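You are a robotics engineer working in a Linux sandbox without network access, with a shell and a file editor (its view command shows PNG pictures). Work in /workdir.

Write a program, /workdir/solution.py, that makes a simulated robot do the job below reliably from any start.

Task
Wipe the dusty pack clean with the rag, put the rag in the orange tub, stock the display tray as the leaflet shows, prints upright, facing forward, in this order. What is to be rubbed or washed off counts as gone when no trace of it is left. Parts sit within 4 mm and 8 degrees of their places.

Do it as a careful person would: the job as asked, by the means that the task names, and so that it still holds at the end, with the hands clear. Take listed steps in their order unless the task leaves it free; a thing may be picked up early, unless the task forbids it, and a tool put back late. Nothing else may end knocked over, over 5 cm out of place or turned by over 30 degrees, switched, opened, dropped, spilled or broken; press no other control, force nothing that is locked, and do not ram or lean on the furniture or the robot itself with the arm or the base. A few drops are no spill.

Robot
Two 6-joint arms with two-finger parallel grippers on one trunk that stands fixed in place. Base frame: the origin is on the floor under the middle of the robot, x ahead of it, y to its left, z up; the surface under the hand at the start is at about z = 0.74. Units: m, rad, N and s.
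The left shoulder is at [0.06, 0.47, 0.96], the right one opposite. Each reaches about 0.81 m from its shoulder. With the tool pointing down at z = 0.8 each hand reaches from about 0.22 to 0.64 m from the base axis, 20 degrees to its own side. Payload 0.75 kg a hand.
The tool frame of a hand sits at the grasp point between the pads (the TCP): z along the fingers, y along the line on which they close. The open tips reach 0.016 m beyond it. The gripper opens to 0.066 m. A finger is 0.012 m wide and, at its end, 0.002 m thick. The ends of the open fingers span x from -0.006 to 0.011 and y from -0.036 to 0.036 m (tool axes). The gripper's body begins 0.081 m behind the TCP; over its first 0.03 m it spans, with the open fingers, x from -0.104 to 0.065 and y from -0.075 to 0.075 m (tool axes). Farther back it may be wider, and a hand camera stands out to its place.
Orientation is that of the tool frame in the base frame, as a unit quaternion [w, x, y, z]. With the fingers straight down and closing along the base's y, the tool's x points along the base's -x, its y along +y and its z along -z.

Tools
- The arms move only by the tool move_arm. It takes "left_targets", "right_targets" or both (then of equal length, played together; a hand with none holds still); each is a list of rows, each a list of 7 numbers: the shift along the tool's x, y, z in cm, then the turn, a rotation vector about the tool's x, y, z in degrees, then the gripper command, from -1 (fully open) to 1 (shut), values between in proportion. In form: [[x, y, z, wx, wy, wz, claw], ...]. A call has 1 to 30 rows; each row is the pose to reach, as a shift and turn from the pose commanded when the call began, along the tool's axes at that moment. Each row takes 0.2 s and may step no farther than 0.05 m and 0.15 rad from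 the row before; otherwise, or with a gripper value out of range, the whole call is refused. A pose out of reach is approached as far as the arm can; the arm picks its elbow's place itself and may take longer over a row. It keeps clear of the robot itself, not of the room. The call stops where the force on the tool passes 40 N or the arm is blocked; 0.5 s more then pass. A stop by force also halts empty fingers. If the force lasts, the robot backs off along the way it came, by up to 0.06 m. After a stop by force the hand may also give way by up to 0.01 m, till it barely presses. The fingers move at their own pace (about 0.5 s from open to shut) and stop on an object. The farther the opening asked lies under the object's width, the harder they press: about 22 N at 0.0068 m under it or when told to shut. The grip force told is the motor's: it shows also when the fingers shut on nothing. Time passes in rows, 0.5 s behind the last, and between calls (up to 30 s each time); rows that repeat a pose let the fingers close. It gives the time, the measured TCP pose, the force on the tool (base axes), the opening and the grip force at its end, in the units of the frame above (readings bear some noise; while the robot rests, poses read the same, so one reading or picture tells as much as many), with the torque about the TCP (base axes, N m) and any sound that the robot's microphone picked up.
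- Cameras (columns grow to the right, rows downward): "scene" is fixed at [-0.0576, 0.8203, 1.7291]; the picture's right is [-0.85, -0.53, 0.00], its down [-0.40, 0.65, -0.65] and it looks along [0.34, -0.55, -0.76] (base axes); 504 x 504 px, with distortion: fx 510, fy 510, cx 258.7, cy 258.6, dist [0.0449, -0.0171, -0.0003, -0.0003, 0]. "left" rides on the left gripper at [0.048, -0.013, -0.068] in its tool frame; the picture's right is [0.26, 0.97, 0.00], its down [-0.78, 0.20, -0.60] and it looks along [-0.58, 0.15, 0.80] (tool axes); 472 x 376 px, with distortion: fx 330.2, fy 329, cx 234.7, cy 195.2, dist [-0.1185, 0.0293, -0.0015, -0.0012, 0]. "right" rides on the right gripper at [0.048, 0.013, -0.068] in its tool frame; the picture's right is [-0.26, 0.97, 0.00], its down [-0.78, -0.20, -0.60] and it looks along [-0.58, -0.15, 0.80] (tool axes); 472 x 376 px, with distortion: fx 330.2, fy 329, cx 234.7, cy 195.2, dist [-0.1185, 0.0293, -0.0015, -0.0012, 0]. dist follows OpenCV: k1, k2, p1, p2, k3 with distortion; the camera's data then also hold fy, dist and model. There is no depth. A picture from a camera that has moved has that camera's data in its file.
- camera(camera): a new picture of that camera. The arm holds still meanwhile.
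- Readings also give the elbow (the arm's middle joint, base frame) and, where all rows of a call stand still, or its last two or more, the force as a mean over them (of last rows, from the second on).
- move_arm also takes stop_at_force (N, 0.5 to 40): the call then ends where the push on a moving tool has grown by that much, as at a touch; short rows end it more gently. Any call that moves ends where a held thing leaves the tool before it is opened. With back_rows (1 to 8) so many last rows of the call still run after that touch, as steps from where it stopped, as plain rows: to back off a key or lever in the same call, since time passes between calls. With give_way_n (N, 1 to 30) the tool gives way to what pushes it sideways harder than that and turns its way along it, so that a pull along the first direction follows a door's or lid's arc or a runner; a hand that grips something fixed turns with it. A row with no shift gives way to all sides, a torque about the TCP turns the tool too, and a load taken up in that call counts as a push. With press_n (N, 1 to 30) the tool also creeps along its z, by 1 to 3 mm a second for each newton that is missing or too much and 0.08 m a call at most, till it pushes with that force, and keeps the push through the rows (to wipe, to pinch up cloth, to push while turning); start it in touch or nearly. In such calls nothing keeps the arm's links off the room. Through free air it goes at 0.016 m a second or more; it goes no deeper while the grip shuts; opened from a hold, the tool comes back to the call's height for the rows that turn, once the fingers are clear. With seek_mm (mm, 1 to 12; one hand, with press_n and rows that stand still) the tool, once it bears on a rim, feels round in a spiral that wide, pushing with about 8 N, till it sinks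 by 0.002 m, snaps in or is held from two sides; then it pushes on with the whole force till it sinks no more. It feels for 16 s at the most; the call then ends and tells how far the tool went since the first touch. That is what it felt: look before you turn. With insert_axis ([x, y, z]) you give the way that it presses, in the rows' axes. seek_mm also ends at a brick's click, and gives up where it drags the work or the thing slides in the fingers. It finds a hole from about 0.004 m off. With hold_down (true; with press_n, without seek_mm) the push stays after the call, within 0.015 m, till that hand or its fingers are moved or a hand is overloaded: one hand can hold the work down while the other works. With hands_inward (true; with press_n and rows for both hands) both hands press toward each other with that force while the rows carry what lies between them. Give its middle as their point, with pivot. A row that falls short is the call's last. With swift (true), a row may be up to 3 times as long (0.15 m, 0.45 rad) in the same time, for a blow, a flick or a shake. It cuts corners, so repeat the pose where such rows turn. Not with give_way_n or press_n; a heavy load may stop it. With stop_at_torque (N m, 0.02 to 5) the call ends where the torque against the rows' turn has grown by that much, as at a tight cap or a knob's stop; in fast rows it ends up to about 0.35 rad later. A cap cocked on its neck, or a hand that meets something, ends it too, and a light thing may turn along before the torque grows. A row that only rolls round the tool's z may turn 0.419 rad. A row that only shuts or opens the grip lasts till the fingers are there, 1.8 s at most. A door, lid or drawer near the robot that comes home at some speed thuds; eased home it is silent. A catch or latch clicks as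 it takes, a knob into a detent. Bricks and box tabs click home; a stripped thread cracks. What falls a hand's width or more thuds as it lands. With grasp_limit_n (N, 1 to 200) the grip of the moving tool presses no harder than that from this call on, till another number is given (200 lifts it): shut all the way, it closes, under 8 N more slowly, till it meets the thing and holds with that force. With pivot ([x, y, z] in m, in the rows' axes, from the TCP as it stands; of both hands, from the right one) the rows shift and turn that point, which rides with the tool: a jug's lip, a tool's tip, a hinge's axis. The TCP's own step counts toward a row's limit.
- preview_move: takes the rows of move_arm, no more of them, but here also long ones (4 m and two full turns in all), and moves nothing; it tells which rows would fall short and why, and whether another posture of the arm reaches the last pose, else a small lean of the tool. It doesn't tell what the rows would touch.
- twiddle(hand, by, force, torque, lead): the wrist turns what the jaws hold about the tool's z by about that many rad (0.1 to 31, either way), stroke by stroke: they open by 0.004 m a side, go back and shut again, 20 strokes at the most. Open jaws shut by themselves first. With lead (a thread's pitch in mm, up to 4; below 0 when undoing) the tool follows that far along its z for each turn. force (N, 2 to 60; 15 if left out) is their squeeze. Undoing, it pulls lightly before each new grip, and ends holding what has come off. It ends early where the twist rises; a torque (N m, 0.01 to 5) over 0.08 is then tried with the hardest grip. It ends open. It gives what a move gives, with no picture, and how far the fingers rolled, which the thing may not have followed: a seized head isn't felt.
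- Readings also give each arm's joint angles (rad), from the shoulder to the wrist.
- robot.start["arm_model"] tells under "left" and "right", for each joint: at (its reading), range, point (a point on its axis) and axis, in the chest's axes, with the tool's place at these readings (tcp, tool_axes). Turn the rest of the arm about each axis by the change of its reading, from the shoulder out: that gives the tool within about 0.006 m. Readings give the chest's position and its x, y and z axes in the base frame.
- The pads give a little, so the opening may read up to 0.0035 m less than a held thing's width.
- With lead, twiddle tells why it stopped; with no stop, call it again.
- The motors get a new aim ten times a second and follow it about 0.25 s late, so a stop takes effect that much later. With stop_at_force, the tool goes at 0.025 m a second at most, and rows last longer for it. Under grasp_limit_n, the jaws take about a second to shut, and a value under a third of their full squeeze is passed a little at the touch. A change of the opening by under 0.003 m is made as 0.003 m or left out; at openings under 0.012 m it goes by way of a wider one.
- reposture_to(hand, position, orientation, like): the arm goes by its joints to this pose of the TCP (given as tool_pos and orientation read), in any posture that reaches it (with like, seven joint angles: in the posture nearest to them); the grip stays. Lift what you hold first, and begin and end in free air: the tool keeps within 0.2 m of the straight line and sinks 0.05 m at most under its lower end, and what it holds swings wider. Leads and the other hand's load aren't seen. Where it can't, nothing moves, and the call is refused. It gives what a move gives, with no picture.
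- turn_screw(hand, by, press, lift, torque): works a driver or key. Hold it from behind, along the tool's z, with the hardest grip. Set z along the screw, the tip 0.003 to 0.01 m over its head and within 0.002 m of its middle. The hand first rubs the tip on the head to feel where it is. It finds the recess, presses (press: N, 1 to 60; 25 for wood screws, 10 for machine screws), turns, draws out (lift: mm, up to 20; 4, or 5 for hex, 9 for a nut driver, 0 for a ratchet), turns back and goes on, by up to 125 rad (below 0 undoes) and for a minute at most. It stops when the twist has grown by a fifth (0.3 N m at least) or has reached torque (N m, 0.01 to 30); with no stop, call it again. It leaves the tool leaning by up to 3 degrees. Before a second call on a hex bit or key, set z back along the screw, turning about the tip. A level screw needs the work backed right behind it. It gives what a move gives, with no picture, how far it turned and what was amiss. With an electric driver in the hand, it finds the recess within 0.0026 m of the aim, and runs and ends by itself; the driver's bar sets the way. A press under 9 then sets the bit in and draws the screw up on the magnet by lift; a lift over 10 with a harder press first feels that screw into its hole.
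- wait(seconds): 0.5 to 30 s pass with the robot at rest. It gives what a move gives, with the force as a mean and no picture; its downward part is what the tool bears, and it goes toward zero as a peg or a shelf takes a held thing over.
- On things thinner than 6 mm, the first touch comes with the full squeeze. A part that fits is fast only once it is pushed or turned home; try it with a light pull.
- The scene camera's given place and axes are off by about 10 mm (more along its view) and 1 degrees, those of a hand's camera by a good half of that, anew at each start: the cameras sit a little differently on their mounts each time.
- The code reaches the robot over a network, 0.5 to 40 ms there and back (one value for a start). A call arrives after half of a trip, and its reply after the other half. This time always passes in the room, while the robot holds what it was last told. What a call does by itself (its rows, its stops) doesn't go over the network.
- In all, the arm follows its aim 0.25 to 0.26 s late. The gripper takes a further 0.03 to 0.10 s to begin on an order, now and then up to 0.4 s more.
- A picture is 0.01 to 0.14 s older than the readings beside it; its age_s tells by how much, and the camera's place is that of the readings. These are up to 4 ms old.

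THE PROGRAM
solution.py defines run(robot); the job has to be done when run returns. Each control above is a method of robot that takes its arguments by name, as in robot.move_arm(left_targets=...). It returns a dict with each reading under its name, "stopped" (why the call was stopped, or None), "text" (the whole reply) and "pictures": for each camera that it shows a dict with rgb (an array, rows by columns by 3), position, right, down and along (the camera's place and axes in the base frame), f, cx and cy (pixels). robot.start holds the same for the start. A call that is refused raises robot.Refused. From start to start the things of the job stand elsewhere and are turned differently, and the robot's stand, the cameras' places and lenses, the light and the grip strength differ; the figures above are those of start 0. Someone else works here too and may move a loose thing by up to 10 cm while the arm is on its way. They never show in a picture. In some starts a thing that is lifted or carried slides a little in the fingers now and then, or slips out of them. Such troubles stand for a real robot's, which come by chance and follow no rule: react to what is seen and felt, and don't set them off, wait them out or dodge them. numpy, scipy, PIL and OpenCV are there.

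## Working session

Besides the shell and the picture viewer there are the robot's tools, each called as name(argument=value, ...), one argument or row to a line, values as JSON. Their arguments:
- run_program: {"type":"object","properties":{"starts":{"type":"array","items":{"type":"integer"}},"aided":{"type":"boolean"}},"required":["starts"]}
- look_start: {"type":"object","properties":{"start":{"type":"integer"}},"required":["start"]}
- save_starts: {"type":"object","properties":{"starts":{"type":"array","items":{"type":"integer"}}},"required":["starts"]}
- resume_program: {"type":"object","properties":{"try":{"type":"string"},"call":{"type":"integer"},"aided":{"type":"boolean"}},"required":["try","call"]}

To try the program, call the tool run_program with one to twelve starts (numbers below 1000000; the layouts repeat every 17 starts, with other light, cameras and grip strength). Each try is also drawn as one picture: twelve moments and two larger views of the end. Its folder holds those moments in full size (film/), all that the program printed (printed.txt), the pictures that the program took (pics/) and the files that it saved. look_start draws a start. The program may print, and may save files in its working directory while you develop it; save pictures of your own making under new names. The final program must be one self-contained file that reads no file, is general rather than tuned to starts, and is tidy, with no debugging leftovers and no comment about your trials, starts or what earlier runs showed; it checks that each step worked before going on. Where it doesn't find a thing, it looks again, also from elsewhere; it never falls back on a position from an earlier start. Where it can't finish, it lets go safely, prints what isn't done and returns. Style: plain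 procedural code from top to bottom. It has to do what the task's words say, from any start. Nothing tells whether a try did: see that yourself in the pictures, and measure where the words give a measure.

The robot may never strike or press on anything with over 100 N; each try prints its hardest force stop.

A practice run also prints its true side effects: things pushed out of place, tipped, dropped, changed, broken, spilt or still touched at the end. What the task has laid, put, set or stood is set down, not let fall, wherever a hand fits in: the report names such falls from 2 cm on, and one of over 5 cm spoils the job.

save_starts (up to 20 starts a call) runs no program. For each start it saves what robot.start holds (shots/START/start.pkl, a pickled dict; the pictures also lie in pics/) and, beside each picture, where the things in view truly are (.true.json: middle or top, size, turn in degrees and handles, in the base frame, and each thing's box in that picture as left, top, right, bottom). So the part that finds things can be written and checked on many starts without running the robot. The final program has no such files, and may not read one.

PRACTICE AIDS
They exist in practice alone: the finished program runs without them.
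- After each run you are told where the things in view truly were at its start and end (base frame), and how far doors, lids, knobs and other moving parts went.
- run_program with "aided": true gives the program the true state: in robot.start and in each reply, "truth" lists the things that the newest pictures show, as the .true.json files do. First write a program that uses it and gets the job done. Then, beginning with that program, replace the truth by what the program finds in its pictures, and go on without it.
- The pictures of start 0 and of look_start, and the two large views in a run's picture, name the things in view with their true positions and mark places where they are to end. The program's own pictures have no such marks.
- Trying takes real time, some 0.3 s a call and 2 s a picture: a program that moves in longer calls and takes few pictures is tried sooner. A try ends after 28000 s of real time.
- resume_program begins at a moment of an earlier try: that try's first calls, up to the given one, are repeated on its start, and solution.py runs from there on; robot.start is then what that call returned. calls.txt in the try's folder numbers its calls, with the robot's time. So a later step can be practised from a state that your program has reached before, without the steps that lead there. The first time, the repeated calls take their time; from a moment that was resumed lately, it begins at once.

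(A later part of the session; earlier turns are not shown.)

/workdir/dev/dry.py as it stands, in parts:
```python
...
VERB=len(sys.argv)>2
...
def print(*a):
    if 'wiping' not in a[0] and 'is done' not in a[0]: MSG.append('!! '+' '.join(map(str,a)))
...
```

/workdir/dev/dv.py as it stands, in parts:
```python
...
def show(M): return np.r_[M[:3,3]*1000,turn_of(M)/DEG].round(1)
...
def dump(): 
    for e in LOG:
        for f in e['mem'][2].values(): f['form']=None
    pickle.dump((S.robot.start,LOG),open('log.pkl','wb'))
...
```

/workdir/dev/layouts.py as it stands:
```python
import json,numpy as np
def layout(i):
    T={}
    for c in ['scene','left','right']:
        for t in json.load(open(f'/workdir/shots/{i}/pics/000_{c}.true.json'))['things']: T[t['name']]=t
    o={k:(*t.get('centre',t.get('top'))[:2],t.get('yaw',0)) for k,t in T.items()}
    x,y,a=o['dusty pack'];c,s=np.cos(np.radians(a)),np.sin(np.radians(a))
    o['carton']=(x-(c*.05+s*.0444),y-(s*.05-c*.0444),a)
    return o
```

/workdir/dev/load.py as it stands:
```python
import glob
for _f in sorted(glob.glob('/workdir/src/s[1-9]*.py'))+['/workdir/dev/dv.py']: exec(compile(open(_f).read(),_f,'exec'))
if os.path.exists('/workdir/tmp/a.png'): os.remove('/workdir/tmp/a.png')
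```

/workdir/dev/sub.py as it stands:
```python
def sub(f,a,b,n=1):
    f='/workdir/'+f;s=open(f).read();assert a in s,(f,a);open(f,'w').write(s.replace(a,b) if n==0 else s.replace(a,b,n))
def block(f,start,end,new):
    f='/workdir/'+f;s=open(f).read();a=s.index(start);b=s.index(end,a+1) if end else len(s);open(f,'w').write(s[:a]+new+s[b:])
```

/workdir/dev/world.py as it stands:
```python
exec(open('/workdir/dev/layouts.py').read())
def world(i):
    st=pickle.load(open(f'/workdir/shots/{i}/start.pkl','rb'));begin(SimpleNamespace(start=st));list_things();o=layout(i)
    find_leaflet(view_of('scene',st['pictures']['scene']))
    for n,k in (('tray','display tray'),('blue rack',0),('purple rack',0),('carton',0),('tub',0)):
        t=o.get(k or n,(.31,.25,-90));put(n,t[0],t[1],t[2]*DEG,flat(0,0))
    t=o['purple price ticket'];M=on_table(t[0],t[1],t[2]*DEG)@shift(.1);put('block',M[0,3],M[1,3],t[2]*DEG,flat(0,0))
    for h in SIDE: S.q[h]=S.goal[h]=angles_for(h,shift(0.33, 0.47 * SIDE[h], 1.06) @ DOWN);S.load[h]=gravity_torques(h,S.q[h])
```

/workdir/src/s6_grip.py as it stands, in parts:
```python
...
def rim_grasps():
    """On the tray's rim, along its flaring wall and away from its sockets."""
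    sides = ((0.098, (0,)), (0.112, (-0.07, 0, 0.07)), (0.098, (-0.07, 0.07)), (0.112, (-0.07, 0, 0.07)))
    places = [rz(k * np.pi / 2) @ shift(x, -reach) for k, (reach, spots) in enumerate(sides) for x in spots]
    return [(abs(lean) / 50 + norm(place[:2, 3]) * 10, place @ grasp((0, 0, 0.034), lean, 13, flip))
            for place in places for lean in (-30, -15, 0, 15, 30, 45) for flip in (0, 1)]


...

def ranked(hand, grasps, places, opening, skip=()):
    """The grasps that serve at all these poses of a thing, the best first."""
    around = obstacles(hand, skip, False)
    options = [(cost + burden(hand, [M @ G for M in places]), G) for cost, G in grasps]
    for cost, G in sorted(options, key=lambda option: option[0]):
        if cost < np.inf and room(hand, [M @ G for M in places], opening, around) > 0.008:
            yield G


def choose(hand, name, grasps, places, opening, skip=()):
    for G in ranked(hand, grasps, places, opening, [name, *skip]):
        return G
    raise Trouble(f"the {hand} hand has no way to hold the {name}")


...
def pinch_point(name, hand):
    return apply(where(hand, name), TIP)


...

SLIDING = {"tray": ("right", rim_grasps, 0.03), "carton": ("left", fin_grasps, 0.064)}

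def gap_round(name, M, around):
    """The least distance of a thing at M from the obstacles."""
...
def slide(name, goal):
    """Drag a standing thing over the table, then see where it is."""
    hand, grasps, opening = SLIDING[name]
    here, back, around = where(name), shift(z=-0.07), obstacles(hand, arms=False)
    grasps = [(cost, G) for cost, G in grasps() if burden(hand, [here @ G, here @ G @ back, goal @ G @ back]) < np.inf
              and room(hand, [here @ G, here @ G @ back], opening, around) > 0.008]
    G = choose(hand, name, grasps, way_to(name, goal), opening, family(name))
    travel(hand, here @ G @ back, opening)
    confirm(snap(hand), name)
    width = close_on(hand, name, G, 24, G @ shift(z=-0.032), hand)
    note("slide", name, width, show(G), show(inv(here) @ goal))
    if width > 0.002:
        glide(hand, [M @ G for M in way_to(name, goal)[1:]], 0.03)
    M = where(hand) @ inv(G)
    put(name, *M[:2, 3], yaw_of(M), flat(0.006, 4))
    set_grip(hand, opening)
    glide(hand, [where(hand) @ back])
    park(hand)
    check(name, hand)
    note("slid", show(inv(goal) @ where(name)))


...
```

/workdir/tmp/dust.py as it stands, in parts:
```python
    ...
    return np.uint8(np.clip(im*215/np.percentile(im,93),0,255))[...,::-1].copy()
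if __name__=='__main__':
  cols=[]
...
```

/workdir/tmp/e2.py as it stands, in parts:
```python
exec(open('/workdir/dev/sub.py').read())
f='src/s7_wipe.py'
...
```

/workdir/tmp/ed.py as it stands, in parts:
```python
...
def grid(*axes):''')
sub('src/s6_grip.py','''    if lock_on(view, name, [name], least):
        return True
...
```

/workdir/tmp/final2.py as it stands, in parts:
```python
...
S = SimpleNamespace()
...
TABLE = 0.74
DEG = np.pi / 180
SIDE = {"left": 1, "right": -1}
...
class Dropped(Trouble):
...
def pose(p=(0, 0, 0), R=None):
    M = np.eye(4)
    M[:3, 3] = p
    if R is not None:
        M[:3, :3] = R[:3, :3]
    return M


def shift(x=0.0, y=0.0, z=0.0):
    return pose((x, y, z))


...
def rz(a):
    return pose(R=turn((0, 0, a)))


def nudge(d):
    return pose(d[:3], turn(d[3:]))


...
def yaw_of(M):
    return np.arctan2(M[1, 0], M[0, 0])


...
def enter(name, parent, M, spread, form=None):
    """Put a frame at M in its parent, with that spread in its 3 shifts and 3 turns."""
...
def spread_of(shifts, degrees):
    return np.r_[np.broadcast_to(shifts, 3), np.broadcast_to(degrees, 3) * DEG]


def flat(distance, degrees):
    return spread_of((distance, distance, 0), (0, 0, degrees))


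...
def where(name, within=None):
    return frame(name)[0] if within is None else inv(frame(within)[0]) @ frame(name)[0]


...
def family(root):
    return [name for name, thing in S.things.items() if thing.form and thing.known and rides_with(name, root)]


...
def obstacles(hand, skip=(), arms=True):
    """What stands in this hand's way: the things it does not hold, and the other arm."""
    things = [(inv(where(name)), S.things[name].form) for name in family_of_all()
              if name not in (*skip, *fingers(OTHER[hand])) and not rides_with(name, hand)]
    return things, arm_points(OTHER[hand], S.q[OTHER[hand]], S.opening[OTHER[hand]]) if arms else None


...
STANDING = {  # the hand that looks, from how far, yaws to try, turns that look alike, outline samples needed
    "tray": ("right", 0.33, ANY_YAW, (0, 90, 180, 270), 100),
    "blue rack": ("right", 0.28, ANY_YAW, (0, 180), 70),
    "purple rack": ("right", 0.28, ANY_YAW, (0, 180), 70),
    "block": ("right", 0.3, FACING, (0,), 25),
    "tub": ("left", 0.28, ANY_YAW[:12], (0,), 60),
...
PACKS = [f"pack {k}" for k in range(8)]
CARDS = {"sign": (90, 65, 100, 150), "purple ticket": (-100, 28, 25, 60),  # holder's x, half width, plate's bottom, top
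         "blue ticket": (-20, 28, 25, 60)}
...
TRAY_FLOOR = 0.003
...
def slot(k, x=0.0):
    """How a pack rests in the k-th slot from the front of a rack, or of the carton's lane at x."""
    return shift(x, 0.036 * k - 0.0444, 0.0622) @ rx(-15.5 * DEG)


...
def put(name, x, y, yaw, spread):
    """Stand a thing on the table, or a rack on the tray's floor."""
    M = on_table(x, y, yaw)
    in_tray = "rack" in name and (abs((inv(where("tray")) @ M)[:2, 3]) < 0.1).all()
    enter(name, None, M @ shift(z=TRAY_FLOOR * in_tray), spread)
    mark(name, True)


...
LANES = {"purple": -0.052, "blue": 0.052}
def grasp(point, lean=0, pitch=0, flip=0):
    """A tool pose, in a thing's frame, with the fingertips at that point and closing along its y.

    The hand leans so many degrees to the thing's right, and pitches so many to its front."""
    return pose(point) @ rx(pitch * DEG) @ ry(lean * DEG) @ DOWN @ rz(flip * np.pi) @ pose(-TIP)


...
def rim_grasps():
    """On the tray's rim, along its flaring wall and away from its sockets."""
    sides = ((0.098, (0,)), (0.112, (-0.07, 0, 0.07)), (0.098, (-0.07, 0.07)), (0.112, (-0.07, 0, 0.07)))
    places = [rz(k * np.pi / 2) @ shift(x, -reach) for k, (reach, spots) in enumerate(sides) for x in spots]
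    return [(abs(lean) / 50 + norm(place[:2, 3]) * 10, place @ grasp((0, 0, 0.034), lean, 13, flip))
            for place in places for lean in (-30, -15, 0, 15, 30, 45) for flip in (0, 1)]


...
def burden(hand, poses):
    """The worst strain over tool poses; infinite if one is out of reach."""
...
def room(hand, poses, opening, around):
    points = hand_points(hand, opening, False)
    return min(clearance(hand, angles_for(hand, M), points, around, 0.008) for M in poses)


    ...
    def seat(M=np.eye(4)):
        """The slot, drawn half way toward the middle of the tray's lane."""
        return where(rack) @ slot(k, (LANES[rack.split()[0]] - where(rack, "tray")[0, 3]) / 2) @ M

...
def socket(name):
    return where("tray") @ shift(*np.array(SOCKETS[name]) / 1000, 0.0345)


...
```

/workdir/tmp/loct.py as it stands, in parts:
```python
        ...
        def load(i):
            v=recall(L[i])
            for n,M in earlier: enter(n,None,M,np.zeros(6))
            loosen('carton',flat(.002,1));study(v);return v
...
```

```bash
cd /workdir; cat dev/dry.py; sed -n '/^def fetch/,/^def [a-z]/p' src/s7z_loose.py; grep -n "^def " src/s7z_loose.py; sed -n '/^def tray_shape/,/^def tub/p' src/s2_shapes.py; grep -h "slide\|slid" runs/02[1-7]*/notes.txt | grep "slide tray" | cut -c1-170 | tail -32
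```

```text
# offline dry run of the planner: python dev/dry.py "layouts" [v]
exec(open('/workdir/dev/load.py').read());exec(open('/workdir/dev/world.py').read())
VERB=len(sys.argv)>2
ROWS=[0];WORST=[];VIEWS={};MSG=[]
def note(tag,*a):
    if VERB or tag in('slide','rack turned'): MSG.append(' '.join(map(str,(tag,*a))))
def rests(name,parent,seat,spread,cams):
    enter(name,parent,inv(where(parent))@seat,spread);n=sum(agreement(snap(c),[name])[0] for c in cams)
    if n<30: MSG.append(f'few samples {name} {n}')
    return True
def print(*a):
    if 'wiping' not in a[0] and 'is done' not in a[0]: MSG.append('!! '+' '.join(map(str,a)))
def take_control(hand):
    S.goal[hand],S.heading[hand],S.trim[hand]=S.q[hand].copy(),np.zeros(6),np.zeros(6);S.aim[hand]=chain(hand,S.q[hand])[0]
def send(hand,aims,grips=None,**o):
    ROWS[0]+=len(aims)+2.5;S.q[hand]=S.goal[hand].copy();S.load[hand]=gravity_torques(hand,S.q[hand]);S.aim[hand]=aims[-1]
    if grips:
        S.grip[hand]=grips[-1];S.opening[hand]=grips[-1] if grips[-1]>0 else ({20:.05,7:.018,24:.009,16:TH[0]}.get(o.get('grasp_limit_n'),.003) if o else S.opening[hand])
        for side in(-1,1): S.things[f"{hand} finger {side}"].pose=shift(y=side*S.opening[hand]/2)
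_follow=follow
def follow(hand,path,opening=None):
    pts=hand_points(hand,S.opening[hand],False);pts=pts[pts[:,2]<-.03];ar=obstacles(hand)
    c=min(clearance(hand,q,pts,ar) for q in path[::2]+path[-1:])
    f=sys._getframe(1);names=[]
    while f and len(names)<3: names.append(f.f_code.co_name);f=f.f_back
    if c<0:
        who=[(n,round(1000*min(clearance(hand,q,pts,([(inv(where(n)),S.things[n].form)],None)) for q in path[::2]+path[-1:]))) for n in family_of_all() if not rides_with(n,hand)]
        names.append(str([w for w in who if w[1]<0]))
    WORST.append((round(c*1000),hand[0],'<'.join(names[1:])));_follow(hand,path,opening)
def snap(camera):
    if camera not in VIEWS: VIEWS[camera]=view_of(camera,S.robot.start['pictures'][camera])
    VIEWS[camera].covered[:]=0;return VIEWS[camera]
def agreement(view,names): return sum(len(outline(view,n)[0]) for n in names),1.0
def lock_on(view,mem,least,spans=None):
    name=mem[0] if mem else None
    n=agreement(view,mem)[0];return n if n>=least else 0
def refit(view,name,pivot,least=30): return lock_on(view,[name],least)
def study(view,skip=()): return [1]
def acquire(view,name,reach=0): mark(name,True);return 1
def relock(*a): return 0
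TH=[0];_force=force_for
def force_for(n,G): TH[0]=thickness(n,G);return _force(n,G)
def list_things2(): pass
_list=list_things
def calibrate(): pass
def survey():
    S.home={n:where(n) for n in STANDING};S.floor=TABLE
    for h in SIDE: take_control(h)
def begin2(robot): pass
def sort_packs():
    look('left','carton');S.paint.update(dict.fromkeys(PACKS,[]));S.packs={'purple':['pack 4','pack 1','pack 2','pack 7'],'blue':['pack 5','pack 6','pack 3','pack 0']}
def see_dust(): return 0.1
def find_rag(hint=None): return np.array([*RAG,TABLE+.012]),0.3
def green_patch(view,height=0): return np.tile([*RAG,TABLE],(100,1)),True
def rag_in_tub(): look("left","tub",0,85);return True
_begin=begin
_sits=sits
def sits(n,*a): return _sits(n,*a) if S.things[n].parent=='carton' else S.things[n].parent is not None
_travel=travel
def travel(hand,M,opening=None):
    try: _travel(hand,M,opening)
    except Trouble:
        q=angles_for(hand,M)
        if q is None: MSG.append(f'   travel: goal out of reach {show(M)}')
        else:
            pts=hand_points(hand,S.opening[hand]);ar=obstacles(hand)
            MSG.append(f'   travel {S.goal[hand]} -> {q} '+str([round(clearance(hand,x,pts,ar)*1000) for x in [S.goal[hand]]+swing([S.goal[hand],q])]))
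        raise
_attempt=attempt
def attempt(step,*a):
    if DROP and step in(stock_pack,plug_card):
        n=S.packs[a[0]][a[1]] if step is stock_pack else a[0]
        for _ in range(3000):
            mid=S.things[n].form.middle;c=apply(where(n),mid)
            if n in CARDS: M=shift(*(c[:2]+RNG.normal(size=2)*.06),TABLE+.0015)@rz(RNG.uniform(0,7))@rx(RNG.choice([-1,1])*np.pi/2)@pose(-mid)
            else: M=where(n)@shift(RNG.normal()*.01,0,RNG.uniform(0,.05))@rz(np.pi*(RNG.random()<.2))@ry(RNG.choice([.3,2])*RNG.normal())
            if gap_round(n,M,obstacles('left',[n],False)[0])>(.002 if n in CARDS else -.002): enter(n,None,M,np.zeros(6));MSG.append(f'drop {n} {show(inv(MEETING)@M)}');break
    try:
        step(*a)
        if DROP and step in(stock_pack,plug_card): MSG[-1]+=f' ok {HO}';HO.clear()
        return True
    except Trouble as t: 
        MSG.append(f'!! {step.__name__} {a} {t} {HO}');HO.clear()
        if not DROP: raise
        enter(n,None,shift(2),np.zeros(6));mark(n,False);[withdraw(h) for h in SIDE];return True
DROP=os.environ.get('DROP');RNG=np.random.default_rng(1);HO=[];_ho=hand_over
def hand_over(n,w):
    _ho(n,w);HO.append(S.things[n].parent[0])
    if not DROP and norm(nudge_of(inv(MEETING)@where(n)))>.1: MSG.append(f'unusual meeting {n} {show(inv(MEETING)@where(n))}')
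for i in eval(sys.argv[1]):
    t0=time.time();begin=_begin;VIEWS.clear();WORST.clear();MSG.clear();ROWS[0]=0
    list_things=_list;world(i%17);list_things=list_things2;begin=begin2;o=layout(i%17);RAG=o.get('rag',(.28,.11))[:2];S.reply={'right_force':0,'left_force':0}
    if i>=17:
        rng=np.random.default_rng(i)
        for _ in range(200):
            n=rng.choice(['tray','carton','tub','blue rack','purple rack','block']);a=rng.uniform(0,7);M=shift(*(rng.uniform(.04,.1)*np.array([np.cos(a),np.sin(a)])))@where(n)@rz(rng.uniform(-.2,.2))
            if gap_round(n,M,obstacles('left',family(n),False)[0])>.01: put(n,*M[:2,3],yaw_of(M),flat(0,0));MSG.append(f'moved {n} {M[:2,3]}');break
    try: run(S.robot)
    except Exception as e:
        import traceback;MSG.append('CRASH '+repr(e)+str([(f.name,f.lineno) for f in traceback.extract_tb(e.__traceback__)][1:]))
    sys.stdout.write(f'== {i} sim {ROWS[0]*.2:.0f}s cpu {time.time()-t0:.0f} worst {sorted(set(WORST))[:3]}\n'+''.join('   '+m[:230]+'\n' for m in MSG));sys.stdout.flush()
def fetch(name, grasps, way):
    """Get a pack or a card into the right hand, held about as by one of these grasps, so that it can go that way."""
    if S.things[name].parent not in SIDE:
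        pick_up(name)
    around = obstacles("right", PACKS if name in PACKS else [name], False)
    wanted = [(cost + burden("right", [M @ G for M in way]), G) for cost, G in grasps]
    wanted = [(cost, G) for cost, G in wanted if cost < np.inf and room("right", [M @ G for M in way], 0.026, around) > 0.008]
    if not wanted:
        raise Trouble(f"the place for the {name} is out of reach")
    for _ in range(5):
        if S.things[name].parent == "right" and name not in S.tumbled:
            G = where("right", name)
            if burden("right", [M @ G for M in way]) < np.inf and any(
                    norm(apply(G, TIP) - apply(H, TIP)) < 0.022 and norm(turn_of(inv(G) @ H)) < 0.5 for _, H in grasps):
                return
        hand_over(name, wanted)
    raise Trouble(f"the {name} does not come to lie right in the hand")
9:def witness(view, name):
40:def rate(paint, R, t, witnesses, blur):
57:def solid_cells(spot):
70:def seats_for(name):
77:def likeliest(name, witnesses, last, count=20000):
116:def views_round(spot, normal, distance, used):
141:def locate(name):
190:def pack_way(M):
194:def upright(name):
202:def way_out(name):
211:def holds_well(name, hand, G):
216:def force_for(name, G):
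220:def pick_up(name):
241:def watch_carton(name, hand):
249:def take(name, hand, G, opening):
268:def meetings(name, giver):
280:def taking_grasp(name, giver, M, grasps, opening):
294:def right_way_up(view, name):
307:def hand_over(name, wanted):
355:def fetch(name, grasps, way):
def tray_shape():
    rim = sum((rounded(121.5 - inset, 107.5 - inset, 12.6 - inset, z)
               for inset, z in ((0.6, 47.8), (0, 49.8), (0.3, 52.9), (3.7, 55))), [])
    sockets = [box(x - 12, x + 12, y - 4.3, y + 4.3, 31.2, 54.4) for x, y in SOCKETS.values()]
    body = rounded(103, 87.8, 4, 0) + rounded(113, 97.8, 7, 48)
    return shape("grey", [rim] + sockets, [body], apart=3, solid=walls(121.5, 107.5, 11, 55) + sockets,
                 hiding=walls(121.5, 107.5, 10, 55))


def tub_shape():
[99s r102 n26 c60] slide tray 9.1 [ 115.6  -66.5   49.6  120.4 -120.4  -13.7] [-10. -40.   0.   0.   0. -33.] | op 66.0 9.1
[103s r105 n27 c60] slide tray 9.4 [  -3.5 -101.6   49.6 -167.    -0.    -0. ] [  9.2 -10.8   0.    0.    0.   -6. ] | op 65.9 9.4
[100s r98 n28 c65] slide tray 9.0 [ 115.6    3.5   49.6  120.4 -120.4  -13.7] [ -0.1 -30.    0.    0.    0.  -27. ] | op 66.0 9.0
[1102s r1096 n141 c579] slide tray 9.6 [   0.8 -101.7   49.9 -165.7   -2.5   21.8] [-11.6  28.3   0.   -0.    0.   25.9] | op 65.7 9.6
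[97s r93 n26 c59] slide tray 9.4 [   0.8 -101.7   49.9 -165.7   -2.5   21.8] [  6.5 -30.9   0.    0.   -0.  -30. ] | op 66.0 9.4
[1008s r995 n124 c515] slide tray 9.2 [   0.8 -101.7   49.9 -165.7   -2.5   21.8] [-19.8  26.6   0.    0.    0.   28. ] | op 65.5 9.2
[102s r104 n29 c62] slide tray 9.3 [   0.8 -101.7   49.9 -165.7   -2.5   21.8] [ -3.6 -29.8   0.    0.    0.  -33. ] | op 66.0 9.3
[1189s r1311 n149 c581] slide tray 9.6 [   0.8 -101.7   49.9 -165.7   -2.5   21.8] [-14.   29.9   0.   -0.    0.   31.3] | op 65.7 9.6
[100s r104 n29 c61] slide tray 9.3 [ 115.6  -66.5   49.6  120.4 -120.4  -13.7] [-10.2 -60.    0.    0.   -0.  -30. ] | op 66.0 9.3
[1125s r1252 n147 c604] slide tray 9.5 [   0.8 -101.7   49.9 -165.7   -2.5   21.8] [-19.9  55.8   0.   -0.    0.   29.3] | op 65.7 9.5
[107s r111 n29 c65] slide tray 9.1 [  -3.5 -101.6   49.6 -167.    -0.    -0. ] [-19.6 -20.4   0.    0.   -0.  -15. ] | op 66.1 9.1
[100s r101 n29 c62] slide tray 9.1 [ 115.6    3.5   49.6  120.4 -120.4  -13.7] [ -0.1 -30.    0.   -0.    0.  -27. ] | op 66.0 9.1
[1012s r1119 n134 c524] slide tray 9.5 [   0.8 -101.7   49.9 -165.7   -2.5   21.8] [-14.4  27.8   0.    0.   -0.   26.5] | op 65.5 9.5
[113s r113 n33 c70] slide tray 9.1 [  -3.5 -101.6   49.6 -167.    -0.    -0. ] [ -0.7 -10.    0.    0.    0.   -6. ] | op 65.9 9.1
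[109s r109 n31 c66] slide tray 9.1 [   0.8 -101.7   49.9 -165.7   -2.5   21.8] [  6.2 -31.    0.    0.   -0.  -30. ] | op 66.0 9.1
[111s r112 n31 c65] slide tray 9.0 [ 115.6  -66.5   49.6  120.4 -120.4  -13.7] [-20.1 -40.    0.   -0.   -0.  -36. ] | op 66.0 9.0
[224s r873 n43 c107] slide tray 9.4 [   0.8 -101.7   49.9 -165.7   -2.5   21.8] [  4.7 -41.    0.    0.    0.  -30. ] | op 65.8 9.4
[1177s r1763 n150 c610] slide tray 9.4 [   0.8 -101.7   49.9 -165.7   -2.5   21.8] [-22.   31.5   0.    0.    0.   28.7] | op 65.5 9.4
[236s r865 n46 c115] slide tray 9.0 [ 115.6  -66.5   49.6  120.4 -120.4  -13.7] [-20.5 -49.8   0.    0.    0.  -33. ] | op 65.9 9.0
[1222s r1781 n153 c607] slide tray 9.4 [   0.8 -101.7   49.9 -165.7   -2.5   21.8] [-5.4 53.9  0.   0.   0.  31.8] | op 65.9 9.4
[261s r986 n50 c121] slide tray 9.1 [  -3.5 -101.6   49.6 -167.    -0.    -0. ] [-19.5 -30.3   0.    0.    0.  -15. ] | op 66.0 9.1
[1239s r1896 n154 c606] slide tray 9.1 [  -3.5 -101.6   49.6 -167.    -0.    -0. ] [ 9.2 34.6  0.   0.   0.  14.9] | op 65.5 9.1
[214s r814 n43 c104] slide tray 9.1 [ 115.6    3.5   49.6  120.4 -120.4  -13.7] [  0. -40.   0.  -0.   0. -24.] | op 66.0 9.1
[1179s r1735 n151 c600] slide tray 9.1 [   0.8 -101.7   49.9 -165.7   -2.5   21.8] [-15.4  37.1   0.    0.   -0.   23.5] | op 66.0 9.1
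```

```bash
cd /workdir; cat dev/world.py; sed -n '/^def pick_up/,/^def watch_carton/p;/^def take(/,/^def fetch/p' src/s7z_loose.py
```

```text
exec(open('/workdir/dev/layouts.py').read())
def world(i):
    st=pickle.load(open(f'/workdir/shots/{i}/start.pkl','rb'));begin(SimpleNamespace(start=st));list_things();o=layout(i)
    find_leaflet(view_of('scene',st['pictures']['scene']))
    for n,k in (('tray','display tray'),('blue rack',0),('purple rack',0),('carton',0),('tub',0)):
        t=o.get(k or n,(.31,.25,-90));put(n,t[0],t[1],t[2]*DEG,flat(0,0))
    t=o['purple price ticket'];M=on_table(t[0],t[1],t[2]*DEG)@shift(.1);put('block',M[0,3],M[1,3],t[2]*DEG,flat(0,0))
    for h in SIDE: S.q[h]=S.goal[h]=angles_for(h,shift(0.33, 0.47 * SIDE[h], 1.06) @ DOWN);S.load[h]=gravity_torques(h,S.q[h])
def pick_up(name):
    """Take a fallen pack or card by whichever hand and grasp has room, sooner by one that has not been tried."""
    way, back, options = way_out(name), shift(z=-0.05), []
    for hand in SIDE:
        park(hand)
        if name in PACKS:
            grasps = [(cost - 1.5, G) for cost, G in pack_grasps(hand)] + any_pinches(name)
        else:
            grasps = [(cost - 3, G) for cost, G in card_grasps(name) if hand == "right"] + any_pinches(name) + edge_grasps(name)
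        options += [(cost + burden(hand, [way[0] @ G @ back] + [M @ G for M in way]), hand, G) for cost, G in grasps]
    options = [(cost + 2 * sum(abs(way[0] @ G - tool).max() < 0.05 for tool in S.tried), hand, G) for cost, hand, G in options]
    around = {hand: obstacles(hand, [name]) for hand in SIDE}
    options = sorted((option for option in options if option[0] < np.inf), key=lambda option: option[0])
    for least in (0.008, 0.004):
        for _, hand, G in options:
            opening = PACK_GAP if name in PACKS else min(thickness(name, G) + 0.022, 0.066)
            if room(hand, [way[0] @ G, way[0] @ G @ back], opening, around[hand]) > least:
                return take(name, hand, G, opening)
    raise Trouble(f"no hand has room to take the {name}")


def watch_carton(name, hand):
def take(name, hand, G, opening):
    """Grip a fallen thing and lift it; round a lying card the fingertips go down till they touch."""
    S.tried.append(where(name) @ G)
    travel(hand, where(name) @ G @ shift(z=-0.05), opening)
    by_edges, camera = abs(G[1, 1]) < 0.5, hand
    if S.things[name].parent == "carton":
        camera = watch_carton(name, OTHER[hand])
    else:
        confirm(snap(hand), name)
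    entry = G @ shift(z=-0.014 if by_edges else -0.034)
    close_on(hand, name, G @ shift(z=0.0045 * by_edges), force_for(name, G), entry, camera)
    note("picked up", name, hand, show(G), thickness(name, G))
    if not holds_well(name, hand, G):
        raise Lost(name)
    way = way_out(name)
    seize(name, hand, G, 3)
    glide(hand, [tool_for(name, hand, M) for M in way[1:]], 0.05)


def meetings(name, giver):
    """Stages between the hands with the thing's poses on them, the easiest first; a pack shows its front."""
    options, middle = [], S.things[name].form.middle
    for turned, tilted, rolled, flipped in grid((0, -30, 30, 55), (0, 30, 60), np.arange(-150, 181, 30), (0, 180)):
        stage = MEETING @ rz(SIDE[giver] * turned * DEG) @ rx(-tilted * DEG)
        M = stage @ ry(rolled * DEG) @ rz(flipped * DEG) @ pose(-middle)
        if not (flipped and name in PACKS):
            unusual = 3 * bool(turned or tilted or rolled) * (name in PACKS)
            options.append((unusual + (abs(turned) + tilted) / 90 + burden(giver, [tool_for(name, giver, M)]), stage, tilted, M))
    return [option[1:] for option in sorted(options, key=lambda option: option[0]) if option[0] < np.inf]


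def taking_grasp(name, giver, M, grasps, opening):
    """The other hand's best grasp on the thing at M, with its cost; None if there is none."""
    taker, back = OTHER[giver], shift(z=-0.05)
    q = angles_for(giver, tool_for(name, giver, M), S.goal[giver])
    if q is None:
        return None
    around = obstacles(taker, [name], False)[0], arm_points(giver, q, S.opening[giver])
    options = [(cost + burden(taker, [M @ G, M @ G @ back]), G) for cost, G in grasps]
    for cost, G in sorted(options, key=lambda option: option[0])[:30]:
        if cost < np.inf and room(taker, [M @ G, M @ G @ back], opening, around) > 0.01:
            return cost, G
    return None


def right_way_up(view, name):
    """A pack looks nearly the same upside down; keep the way up that fits its band."""
    memory, fits, hand = remember(), [], S.things[name].parent
    for D in (np.eye(4), UPSIDE_DOWN):
        enter(name, hand, where(name, hand) @ D, spread_of(0.002, 2))
        fits.append((lock_on(view, [name], 30) and agreement(view, [name])[1], remember()))
        restore(memory)
    note("way up", str([round(float(fit[0]), 2) for fit in fits]))
    if abs(fits[0][0] - fits[1][0]) > 0.06:
        restore(max(fits, key=lambda fit: fit[0])[1])
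        S.tumbled.discard(name)


def hand_over(name, wanted):
    """Pass a thing to the other hand: the right one takes it by a wanted grasp, the left one leaves room for that."""
    giver, opening = S.things[name].parent, 0.04 if name in PACKS else 0.028
    taker = OTHER[giver]
    park(taker)
    if taker == "right":
        grasps = wanted + [(cost + 8, G) for cost, G in any_pinches(name)]
    else:
        goal = apply(min(wanted, key=lambda option: option[0])[1], (0, 0, -0.01))
        grasps = [(cost + 150 * max(0.06 - norm(apply(G, (0, 0, -0.01)) - goal), 0), G) for cost, G in any_pinches(name)]

    def clear_of_giver():
        mine = apply(where(giver, name), hand_points(giver, S.opening[giver], False))
        return [(cost, G) for cost, G in grasps if cdist(apply(G, hand_points(taker, opening, False)), mine).min() > 0.007]

    free, plans = clear_of_giver(), []
    for k, (stage, tilted, M) in enumerate(meetings(name, giver)[:40]):
        found = taking_grasp(name, giver, M, free, opening)
        if found and room(giver, [tool_for(name, giver, M)], S.opening[giver], obstacles(giver)) > 0.02:
            plans.append((found[0] + k / 20, stage, tilted, M))
            if found[0] < min(cost for cost, _ in free) + 1.5:
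                break
    if not plans:
        raise Trouble("the hands have no way to meet")
    _, stage, tilted, M = min(plans, key=lambda plan: plan[0])
    travel(giver, tool_for(name, giver, M))
    unsettle(name, giver, 0.001, (5, 2, 3))
    view = inspect(name, giver, face(taker, stage, (0, 0, 0), 12 - 0.7 * tilted))
    if name in S.tumbled:
        right_way_up(view, name)
    note("shown", name, show(inv(MEETING) @ where(name)))
    found = taking_grasp(name, giver, where(name), clear_of_giver(), opening)
    if not found:
        raise Trouble("the hands have no way to meet")
    G = found[1]
    travel(taker, where(name) @ G @ shift(z=-0.05), opening)
    glide(taker, [where(name) @ G], 0.04)
    settle(taker, where(name) @ G, TIP, 0.001, 3)
    pinch(taker, force_for(name, G))
    note("taken over", show(G))
    if not holds_well(name, taker, G):
        raise Trouble(f"the {name} is not in the {taker} hand's fingers")
    seize(name, taker, G, 3)
    set_grip(giver, max(S.wide[giver], opening))
    glide(giver, [where(giver) @ shift(z=-0.06)])
    park(giver)


def fetch(name, grasps, way):
```

```bash
cd /workdir; cat > tmp/pb.py <<'E'
exec(open('/workdir/dev/load.py').read());exec(open('/workdir/dev/world.py').read())
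S.goal={}
def full(i,x,y,yaw,seed=None):
    world(i);S.home={n:where(n) for n in STANDING};S.floor=TABLE
    put('tray',x,y,yaw*DEG,flat(0,0))
    for j,c in enumerate(LANES):
        enter(c+' rack','tray',shift(LANES[c],0,TRAY_FLOOR),np.zeros(6))
        for k in range(4): enter(PACKS[4*j+k],c+' rack',slot(k),np.zeros(6))
    enter('sign','tray',inv(where('tray'))@socket('sign'),np.zeros(6))
    if seed is not None:
        r=np.random.default_rng(seed)
        for h in SIDE:
            S.x[S.things[h+' joints'].at]=r.normal(size=6)*np.array([.7,.7,.7,2,2,2])*DEG
            S.x[S.things[h+' base'].at]=r.normal(size=6)*spread_of(.004,.2)
def table(goal,hand='right'):
    here,back,around=where('tray'),shift(z=-.07),obstacles(hand,arms=False);n=0
    for cost,G in rim_grasps():
        b=[burden(hand,[M]) for M in (here@G,here@G@back,goal@G,goal@G@back)]
        if max(b[:2])<np.inf and G[0,0]*0==0:
            r=room(hand,[here@G,here@G@back],.03,around)
            if r>.002: print(show(G),np.array(b),round(r*1000,1))
if __name__=='__main__':
    full(11,.519,.01,-125);print(show(S.home['tray']));table(S.home['tray'])
E
python3 tmp/pb.py
```

```text
[560. -12. 740.   0.   0. -90.]
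[  11.  -100.7   45.8    4.6 -149.2  -17. ] [0.93 0.85 0.03 0.  ] 8.1
[   5.  -101.5   49.2 -161.7   -4.9   43.3] [0.   0.   0.01 0.  ] 8.9
[ 115.5  -75.    49.2 -111.1  118.1   43.8] [0.   0.   0.32 0.18] 5.8
[ 114.7  -81.    45.8 -108.6 -102.1  -16.2] [0.   0.   0.34 0.19] 5.6
[ 115.7  -70.8   49.9 -122.5  126.3   30.6] [0 0 0 0] 5.9
[ 115.3  -77.5   48.2 -115.  -111.6   -2. ] [0.   0.   0.08 0.08] 5.8
[ 115.6  -73.5   49.6 -120.4 -120.4   13.7] [0.   0.   0.51 0.49] 5.9
```

```bash
cd /workdir; cat > tmp/pb2.py <<'E'
exec(open('/workdir/tmp/pb.py').read().split("if __name__")[0])
full(11,.519,.01,-125);here=where('tray');back=shift(z=-.07)
for k,x,reach in ((0,0,.098),(1,-.07,.112),(1,0,.112)):
  for pitch in (13,20):
    G=rz(k*np.pi/2)@shift(x,-reach)@grasp((0,0,.034),30 if k==0 else 0,pitch,0)
    for op in (.03,.026,.022):
        r={n:round(1000*room('right',[here@G,here@G@back],op,([(inv(where(n)),S.things[n].form)],None)),1) for n in family('tray')}
        print(k,x,pitch,op,{n:v for n,v in r.items() if v<16})
E
python3 tmp/pb2.py
```

```text
0 0 13 0.03 {'tray': np.float64(12.6), 'blue rack': np.float64(8.3), 'purple rack': np.float64(11.7), 'pack 4': np.float64(8.1)}
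0 0 13 0.026 {'tray': np.float64(10.6), 'blue rack': np.float64(10.1), 'purple rack': np.float64(12.8), 'pack 4': np.float64(8.1)}
0 0 13 0.022 {'tray': np.float64(8.7), 'blue rack': np.float64(11.9), 'purple rack': np.float64(14.7), 'pack 4': np.float64(8.1)}
0 0 20 0.03 {'tray': np.float64(11.7), 'blue rack': np.float64(10.4), 'purple rack': np.float64(12.0)}
0 0 20 0.026 {'tray': np.float64(9.9), 'blue rack': np.float64(11.7), 'purple rack': np.float64(13.3)}
0 0 20 0.022 {'tray': np.float64(8.0), 'blue rack': np.float64(13.4), 'purple rack': np.float64(15.2)}
1 -0.07 13 0.03 {'tray': np.float64(13.1), 'blue rack': np.float64(5.6), 'pack 4': np.float64(1.7)}
1 -0.07 13 0.026 {'tray': np.float64(11.2), 'blue rack': np.float64(6.3), 'pack 4': np.float64(2.4)}
1 -0.07 13 0.022 {'tray': np.float64(9.2), 'blue rack': np.float64(8.2), 'pack 4': np.float64(3.2)}
1 -0.07 20 0.03 {'tray': np.float64(12.6), 'blue rack': np.float64(7.6), 'pack 4': np.float64(6.6)}
1 -0.07 20 0.026 {'tray': np.float64(10.7), 'blue rack': np.float64(8.9), 'pack 4': np.float64(7.4)}
1 -0.07 20 0.022 {'tray': np.float64(8.8), 'blue rack': np.float64(9.8), 'pack 4': np.float64(8.1)}
1 0 13 0.03 {'tray': np.float64(13.1), 'blue rack': np.float64(5.9), 'pack 4': np.float64(5.6), 'pack 5': np.float64(-5.7), 'pack 6': np.float64(3.3)}
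1 0 13 0.026 {'tray': np.float64(11.2), 'blue rack': np.float64(6.3), 'pack 4': np.float64(5.6), 'pack 5': np.float64(-5.0), 'pack 6': np.float64(4.1)}
1 0 13 0.022 {'tray': np.float64(9.2), 'blue rack': np.float64(8.2), 'pack 4': np.float64(5.6), 'pack 5': np.float64(-4.0), 'pack 6': np.float64(4.9)}
1 0 20 0.03 {'tray': np.float64(12.6), 'blue rack': np.float64(7.6), 'pack 4': np.float64(5.8), 'pack 5': np.float64(-2.2), 'pack 6': np.float64(8.3)}
1 0 20 0.026 {'tray': np.float64(10.7), 'blue rack': np.float64(8.9), 'pack 4': np.float64(5.8), 'pack 5': np.float64(-1.1), 'pack 6': np.float64(9.1)}
1 0 20 0.022 {'tray': np.float64(8.8), 'blue rack': np.float64(9.8), 'pack 4': np.float64(5.7), 'pack 5': np.float64(0.8), 'pack 6': np.float64(9.8)}
```

```bash
cd /workdir; cat > tmp/errs.py <<'E'
import pickle,glob,numpy as np
out=[]
for f in sorted(glob.glob('runs/02[1-8]*/log.pkl')+glob.glob('runs/03*/log.pkl')):
    st,L=pickle.load(open(f,'rb'))
    if len(L)<35: continue
    x,P,T=L[-1]['mem']
    out.append({f'{h} {k}':x[T[f'{h} {k}']['at']].copy() for h in('left','right') for k in('base','flex','joints')})
pickle.dump(out,open('dev/errs.pkl','wb'));print(len(out))
np.set_printoptions(precision=1,suppress=True)
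for k in out[0]: print(k,np.std([o[k] for o in out],0)*1000,np.mean([o[k] for o in out],0)*1000)
E
python3 tmp/errs.py; cat > tmp/e3.py <<'E'
exec(open('/workdir/dev/sub.py').read())
f='dev/dry.py'
sub(f,"for i in eval(sys.argv[1]):",'''NOISE=os.environ.get('NOISE');NR=[np.random.default_rng(0)]
def jig(mm,deg): return nudge(NR[0].normal(size=6)*spread_of(np.array(mm)/1000,deg))
if NOISE:
    ERRS=pickle.load(open('/workdir/dev/errs.pkl','rb'));_rests,_seize,_check,_away=rests,seize,check,put_rag_away
    def rests(name,parent,seat,spread,cams): return _rests(name,parent,seat@(jig((.8,.8,0),(0,0,.4)) if 'rack' in name else jig((1,.5,.3),(.8,.6,.7))),spread,cams)
    def seize(name,hand,G,deg):
        _seize(name,hand,G,deg);p=pinch_point(name,hand);k=.4 if 'rack' in name or name in CARDS else 1
        enter(name,hand,where(name,hand)@pose(p)@jig((1.2*k,.3,1.2*k),np.array((2,2.5,1.5))*k)@pose(-p),np.zeros(6))
    def check(name,*a,**k):
        if sys._getframe(1).f_code.co_name=='slide': M=where(name)@jig((2,2,0),(0,0,1.8));put(name,*M[:2,3],yaw_of(M),flat(0,0))
        _check(name,*a,**k)
    def put_rag_away():
        d=NR[0].uniform(.2,1);M=where('carton')@shift(.012*d*NR[0].uniform(0,1.2),.026*d)@rz(8*DEG*d)
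        if gap_round('carton',M,obstacles('left',family('carton'),False)[0])>0: put('carton',*M[:2,3],yaw_of(M),flat(0,0))
        _away()
for i in eval(sys.argv[1]):''')
sub(f,"    if i>=17:\n","""    if NOISE:
        NR[0]=np.random.default_rng(i)
        for k,v in ERRS[NR[0].integers(len(ERRS))].items(): S.x[S.things[k].at]=v
        for n in STANDING: M=where(n)@jig((3,3,0),(0,0,.5));put(n,*M[:2,3],yaw_of(M),flat(0,0))
        for n in PACKS: enter(n,'carton',where(n,'carton')@jig((1,.5,.3),(.8,.4,.5)),np.zeros(6))
    if 17<=i<1000:
""")
sub(f,"if VERB or tag in('slide','rack turned')","if VERB or tag in('slide','rack turned') and not NOISE")
f='src/s6_grip.py'
sub(f,'''    return [(abs(lean) / 50 + norm(place[:2, 3]) * 10, place @ grasp((0, 0, 0.034), lean, 13, flip))
            for place in places for lean in (-30, -15, 0, 15, 30, 45) for flip in (0, 1)]''','''    return [(abs(lean) / 50 + (pitch - 13) / 10 + norm(place[:2, 3]) * 10, place @ grasp((0, 0, 0.034), lean, pitch, flip))
            for place in places for lean in (-30, -15, 0, 15, 30, 45) for pitch in (13, 17) for flip in (0, 1)]''')
sub(f,'''    grasps = [(cost, G) for cost, G in grasps() if burden(hand, [here @ G, here @ G @ back, goal @ G @ back]) < np.inf
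              and room(hand, [here @ G, here @ G @ back], opening, around) > 0.008]
    G = choose(''','''    grasps = [(cost, G, room(hand, [here @ G, here @ G @ back], opening, around)) for cost, G in grasps()
              if burden(hand, [here @ G, here @ G @ back, goal @ G @ back]) < np.inf]
    grasps = [(cost + 1000 * max(0.0085 - gap, 0), G) for cost, G, gap in grasps if gap > 0.005]
    G = choose(''')
sub(f,'''def ranked(hand, grasps, places, opening, skip=()):''','''def ranked(hand, grasps, places, opening, skip=(), least=0.008):''')
sub(f,'''opening, around) > 0.008:
            yield G''','''opening, around) > least:
            yield G''')
sub(f,'''    for G in ranked(hand, grasps, places, opening, [name, *skip]):
        return G
''','''    for least in (0.008, 0.005):
        for G in ranked(hand, grasps, places, opening, [name, *skip], least):
            return G
''')
sub(f,'"tray": ("right", rim_grasps, 0.03)','"tray": ("right", rim_grasps, 0.029)')
E
python3 tmp/e3.py; cat > dryn.sh <<'E'
#!/bin/bash
cd /workdir; export OMP_NUM_THREADS=1 NOISE=1
python dev/dry.py "list($1)[::2]" > tmp/n0.txt 2>&1 &
python dev/dry.py "list($1)[1::2]" > tmp/n1.txt 2>&1; wait
cat tmp/n0.txt tmp/n1.txt | grep -c '^=='; cat tmp/n0.txt tmp/n1.txt | awk '/^==/{h=$2" L"($2%17);next} !/^   moved/{print h,$0}' | cut -c1-220
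E
chmod +x dryn.sh; ./dryn.sh "range(1003,1003+34)"
```

```text
71
left base [3.6 3.2 2.2 3.3 4.4 1.6] [ 1.9 -0.5  0.3 -1.2 -0.6 -0.9]
left flex [0.  0.6 0.9 2.3 2.6 0. ] [ 0.  -0.7 -0.5  0.2 -0.8  0. ]
left joints [10.6 11.8 10.  38.8 16.4 31. ] [  3.3  13.5  -5.3 -13.2   3.8  -9.6]
right base [3.9 3.3 2.3 1.8 4.9 1.4] [-1.3 -2.2  0.3 -2.2  1.9 -0.5]
right flex [0.  0.3 0.6 2.2 2.5 0. ] [ 0.  -0.  -0.1 -0.9 -0.1  0. ]
right joints [ 8.8  5.3  4.3 31.8 15.4 42. ] [ 0.2 -0.2  1.3 -6.3 -7.8  3.2]
34
1007 L4    unusual meeting pack 0 [ 2.7  1.6 -0.7  1.8 -5.9 -1.4]
1011 L8    unusual meeting pack 4 [ 5.   0.1 -1.  -0.8 -5.3 -2.2]
1015 L12    unusual meeting pack 5 [-6.9 -1.3  0.6 -0.7  8.9  2.2]
1023 L3    unusual meeting pack 0 [-0.4 -1.3  1.8 -4.1  3.7 -1.7]
1025 L5    unusual meeting pack 2 [ 4.4  1.9 -1.   2.6 -5.8 -0.5]
1004 L1    unusual meeting pack 7 [-3.8 -2.1  1.6 -4.5  5.4 -0.2]
1008 L5    unusual meeting pack 4 [-3.4 -2.6  3.6 -4.6  9.1  0.7]
1010 L7    unusual meeting pack 5 [-4.6  1.1  0.1 -0.   4.7 -3.8]
1010 L7    unusual meeting pack 6 [ 2.9 -0.7 -0.6 -1.6 -6.3 -0.9]
1014 L11    unusual meeting pack 6 [ 3.4  2.5 -1.9  3.4 -4.6 -0.3]
1024 L4    unusual meeting pack 4 [ 5.2  0.5 -3.2  0.5 -5.7  0.1]
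1024 L4    unusual meeting pack 0 [-3.5  0.4  1.5 -1.2  6.  -1.8]
1030 L10    unusual meeting pack 4 [-2.   3.3  0.7  5.   3.9 -2.3]
1032 L12    unusual meeting pack 4 [ 1.4  2.4 -2.3  1.  -7.2 -5.5]
1034 L14    unusual meeting pack 6 [ 3.8 -0.  -1.6 -0.8 -7.  -0.6]
```

```bash
cd /workdir; ls runs/037_start7007/pics | sed -n '28,70p' | grep png | tr '\n' ' '; sed -n '55,100p' runs/037_start7007/calls.txt | cut -c1-110
```

```text
026_right.png 029_right.png 031_right.png 034_right.png 036_right.png 038_right.png 042_left.png 045_left.png 047_left.png 048_scene.png 051_left.png 053_left.png 055_left.png 058_left.png 061_left.png 064_scene.png 066_left.png 069_left.png 070_scene.png 072_left.png 075_left.png 077_left.png 55 95.8 s move_arm
56 95.8 s camera
57 96.1 s camera
58 99.2 s move_arm
59 99.2 s camera
60 102.8 s move_arm
61 102.8 s camera
62 107.0 s move_arm
63 107.0 s camera
64 110.6 s move_arm
65 110.6 s camera
66 115.0 s move_arm
67 115.0 s camera
68 119.6 s move_arm
69 119.6 s camera
70 122.1 s move_arm
71 122.2 s camera
72 123.5 s move_arm
73 123.5 s camera
74 124.5 s move_arm
75 125.2 s move_arm
76 126.1 s move_arm
77 127.8 s move_arm
78 131.3 s move_arm
79 134.9 s move_arm
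80 140.0 s move_arm
81 140.0 s camera
82 142.2 s move_arm
83 143.1 s move_arm
84 143.8 s move_arm
85 150.3 s move_arm
86 155.0 s move_arm
87 156.3 s move_arm
88 156.4 s camera
89 158.5 s move_arm
90 165.1 s move_arm
91 170.4 s move_arm
92 171.7 s move_arm
93 171.7 s camera
94 175.0 s move_arm
95 181.5 s move_arm
96 186.1 s move_arm
97 187.4 s move_arm
98 187.4 s camera
99 187.8 s camera
100 192.0 s move_arm
```

```bash
cd /workdir; sed -i 's/norm(nudge_of(inv(MEETING)@where(n)))>.1:/norm(nudge_of(inv(MEETING)@where(n)))>.3:/' dev/dry.py; (./dryn.sh "range(1037,1037+170)" > tmp/big1.txt 2>&1 &) ; python3 - <<'E'
import cv2,numpy as np,glob
fs=sorted(glob.glob('/workdir/runs/037_start7007/pics/*.png'));print([f.split('/')[-1] for f in fs[26:42]])
fs=[f for f in fs if 56<=int(f.split('/')[-1][:3])<=74]
ims=[]
for f in fs:
    im=cv2.imread(f)
    if 'scene' not in f: im=im[::-1,::-1].copy()
    im=cv2.resize(im,(472,376));cv2.putText(im,f.split('/')[-1],(3,14),0,.5,(0,255,255),1);ims.append(im)
while len(ims)%4: ims.append(ims[0]*0)
cv2.imwrite('/workdir/tmp/a.png',np.vstack([np.hstack(ims[i:i+4]) for i in range(0,len(ims),4)]))
E
```

```text
['058_left.png', '061_left.png', '064_scene.png', '066_left.png', '069_left.png', '070_scene.png', '072_left.png', '075_left.png', '077_left.png', '080_left.png', '082_scene.png', '084_left.png', '087_left.png', '089_left.png', '099_right.png', '107_right.png']
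```

View /workdir/tmp/a.png

```bash
cd /workdir; cat > tmp/pics.py <<'E'
import cv2,numpy as np,glob,sys
run,a,b=sys.argv[1],int(sys.argv[2]),int(sys.argv[3]);cols=int(sys.argv[4]) if len(sys.argv)>4 else 4;sc=float(sys.argv[5]) if len(sys.argv)>5 else .8
fs=[f for f in sorted(glob.glob(f'/workdir/runs/{run}*/pics/*.png')) if a<=int(f.split('/')[-1].split('_')[0])<=b];ims=[]
for f in fs:
    im=cv2.imread(f)
    if 'scene' not in f: im=im[::-1,::-1].copy()
    im=cv2.resize(im,(int(472*sc),int(376*sc)),interpolation=cv2.INTER_AREA);cv2.putText(im,f.split('/')[-1],(3,14),0,.5,(0,255,255),1);ims.append(im)
while len(ims)%cols: ims.append(ims[0]*0)
cv2.imwrite('/workdir/tmp/b.png',np.vstack([np.hstack(ims[i:i+cols]) for i in range(0,len(ims),cols)]))
E
python3 tmp/pics.py 037_start7007 62 89
```

```text
(no output)
```

View /workdir/tmp/b.png

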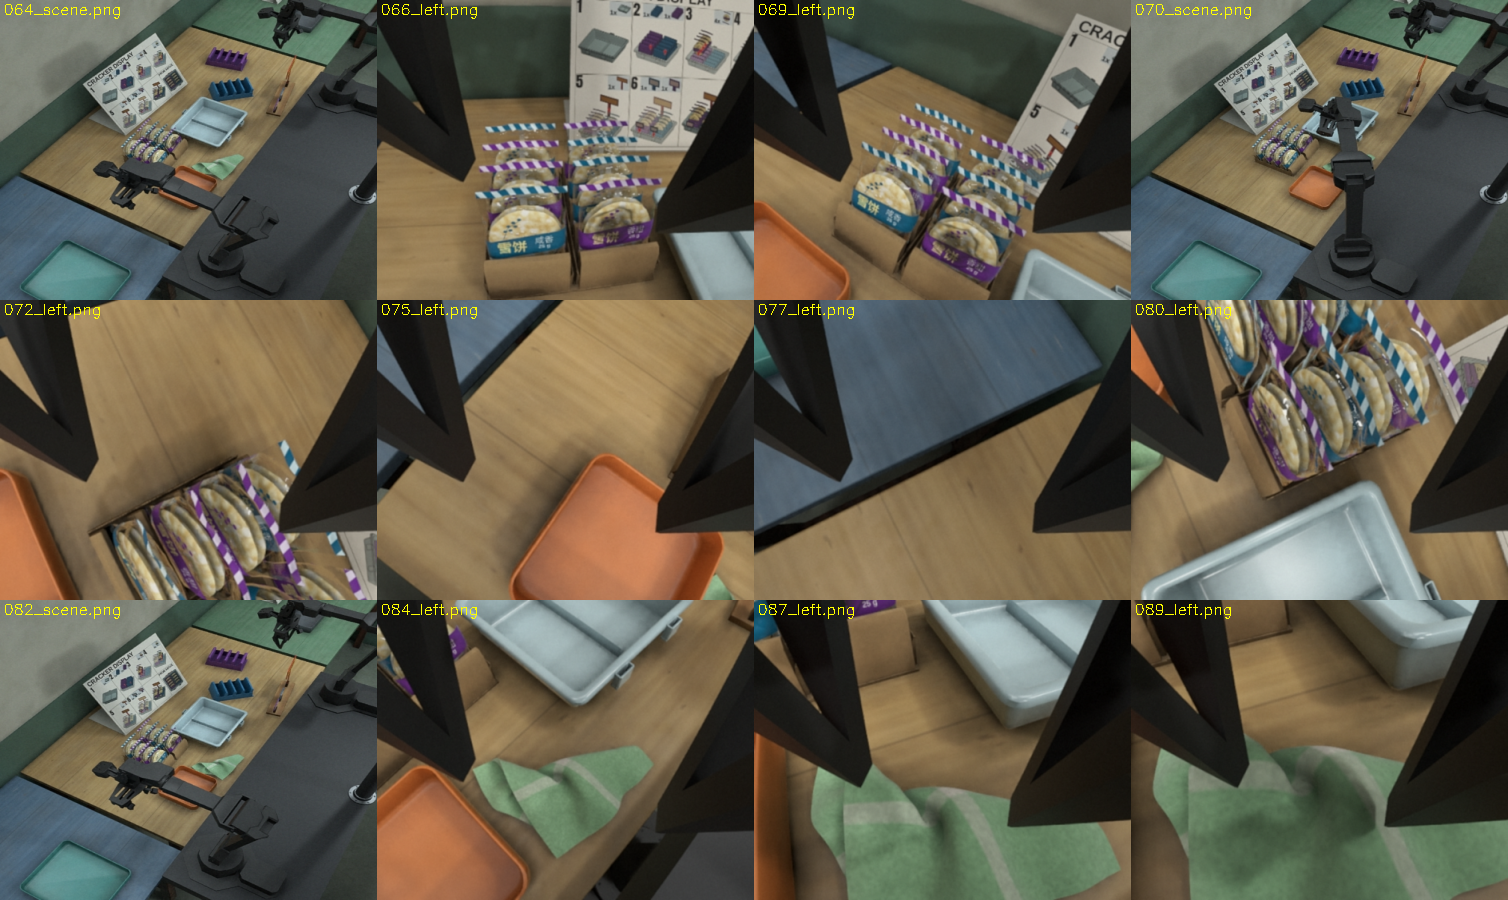

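```bash
cd /workdir; grep -n "find_rag" src/*.py; sleep 560; cat tmp/n0.txt tmp/n1.txt | grep -c '^=='; cat tmp/n0.txt tmp/n1.txt | awk '/^==/{h=$2" L"($2%17);next} !/^   moved/{print h,$0}' | cut -c1-220
```

```text
src/s7_wipe.py:24:def find_rag(hint=None):
src/s7_wipe.py:38:    middle, bearing = find_rag()
44
```

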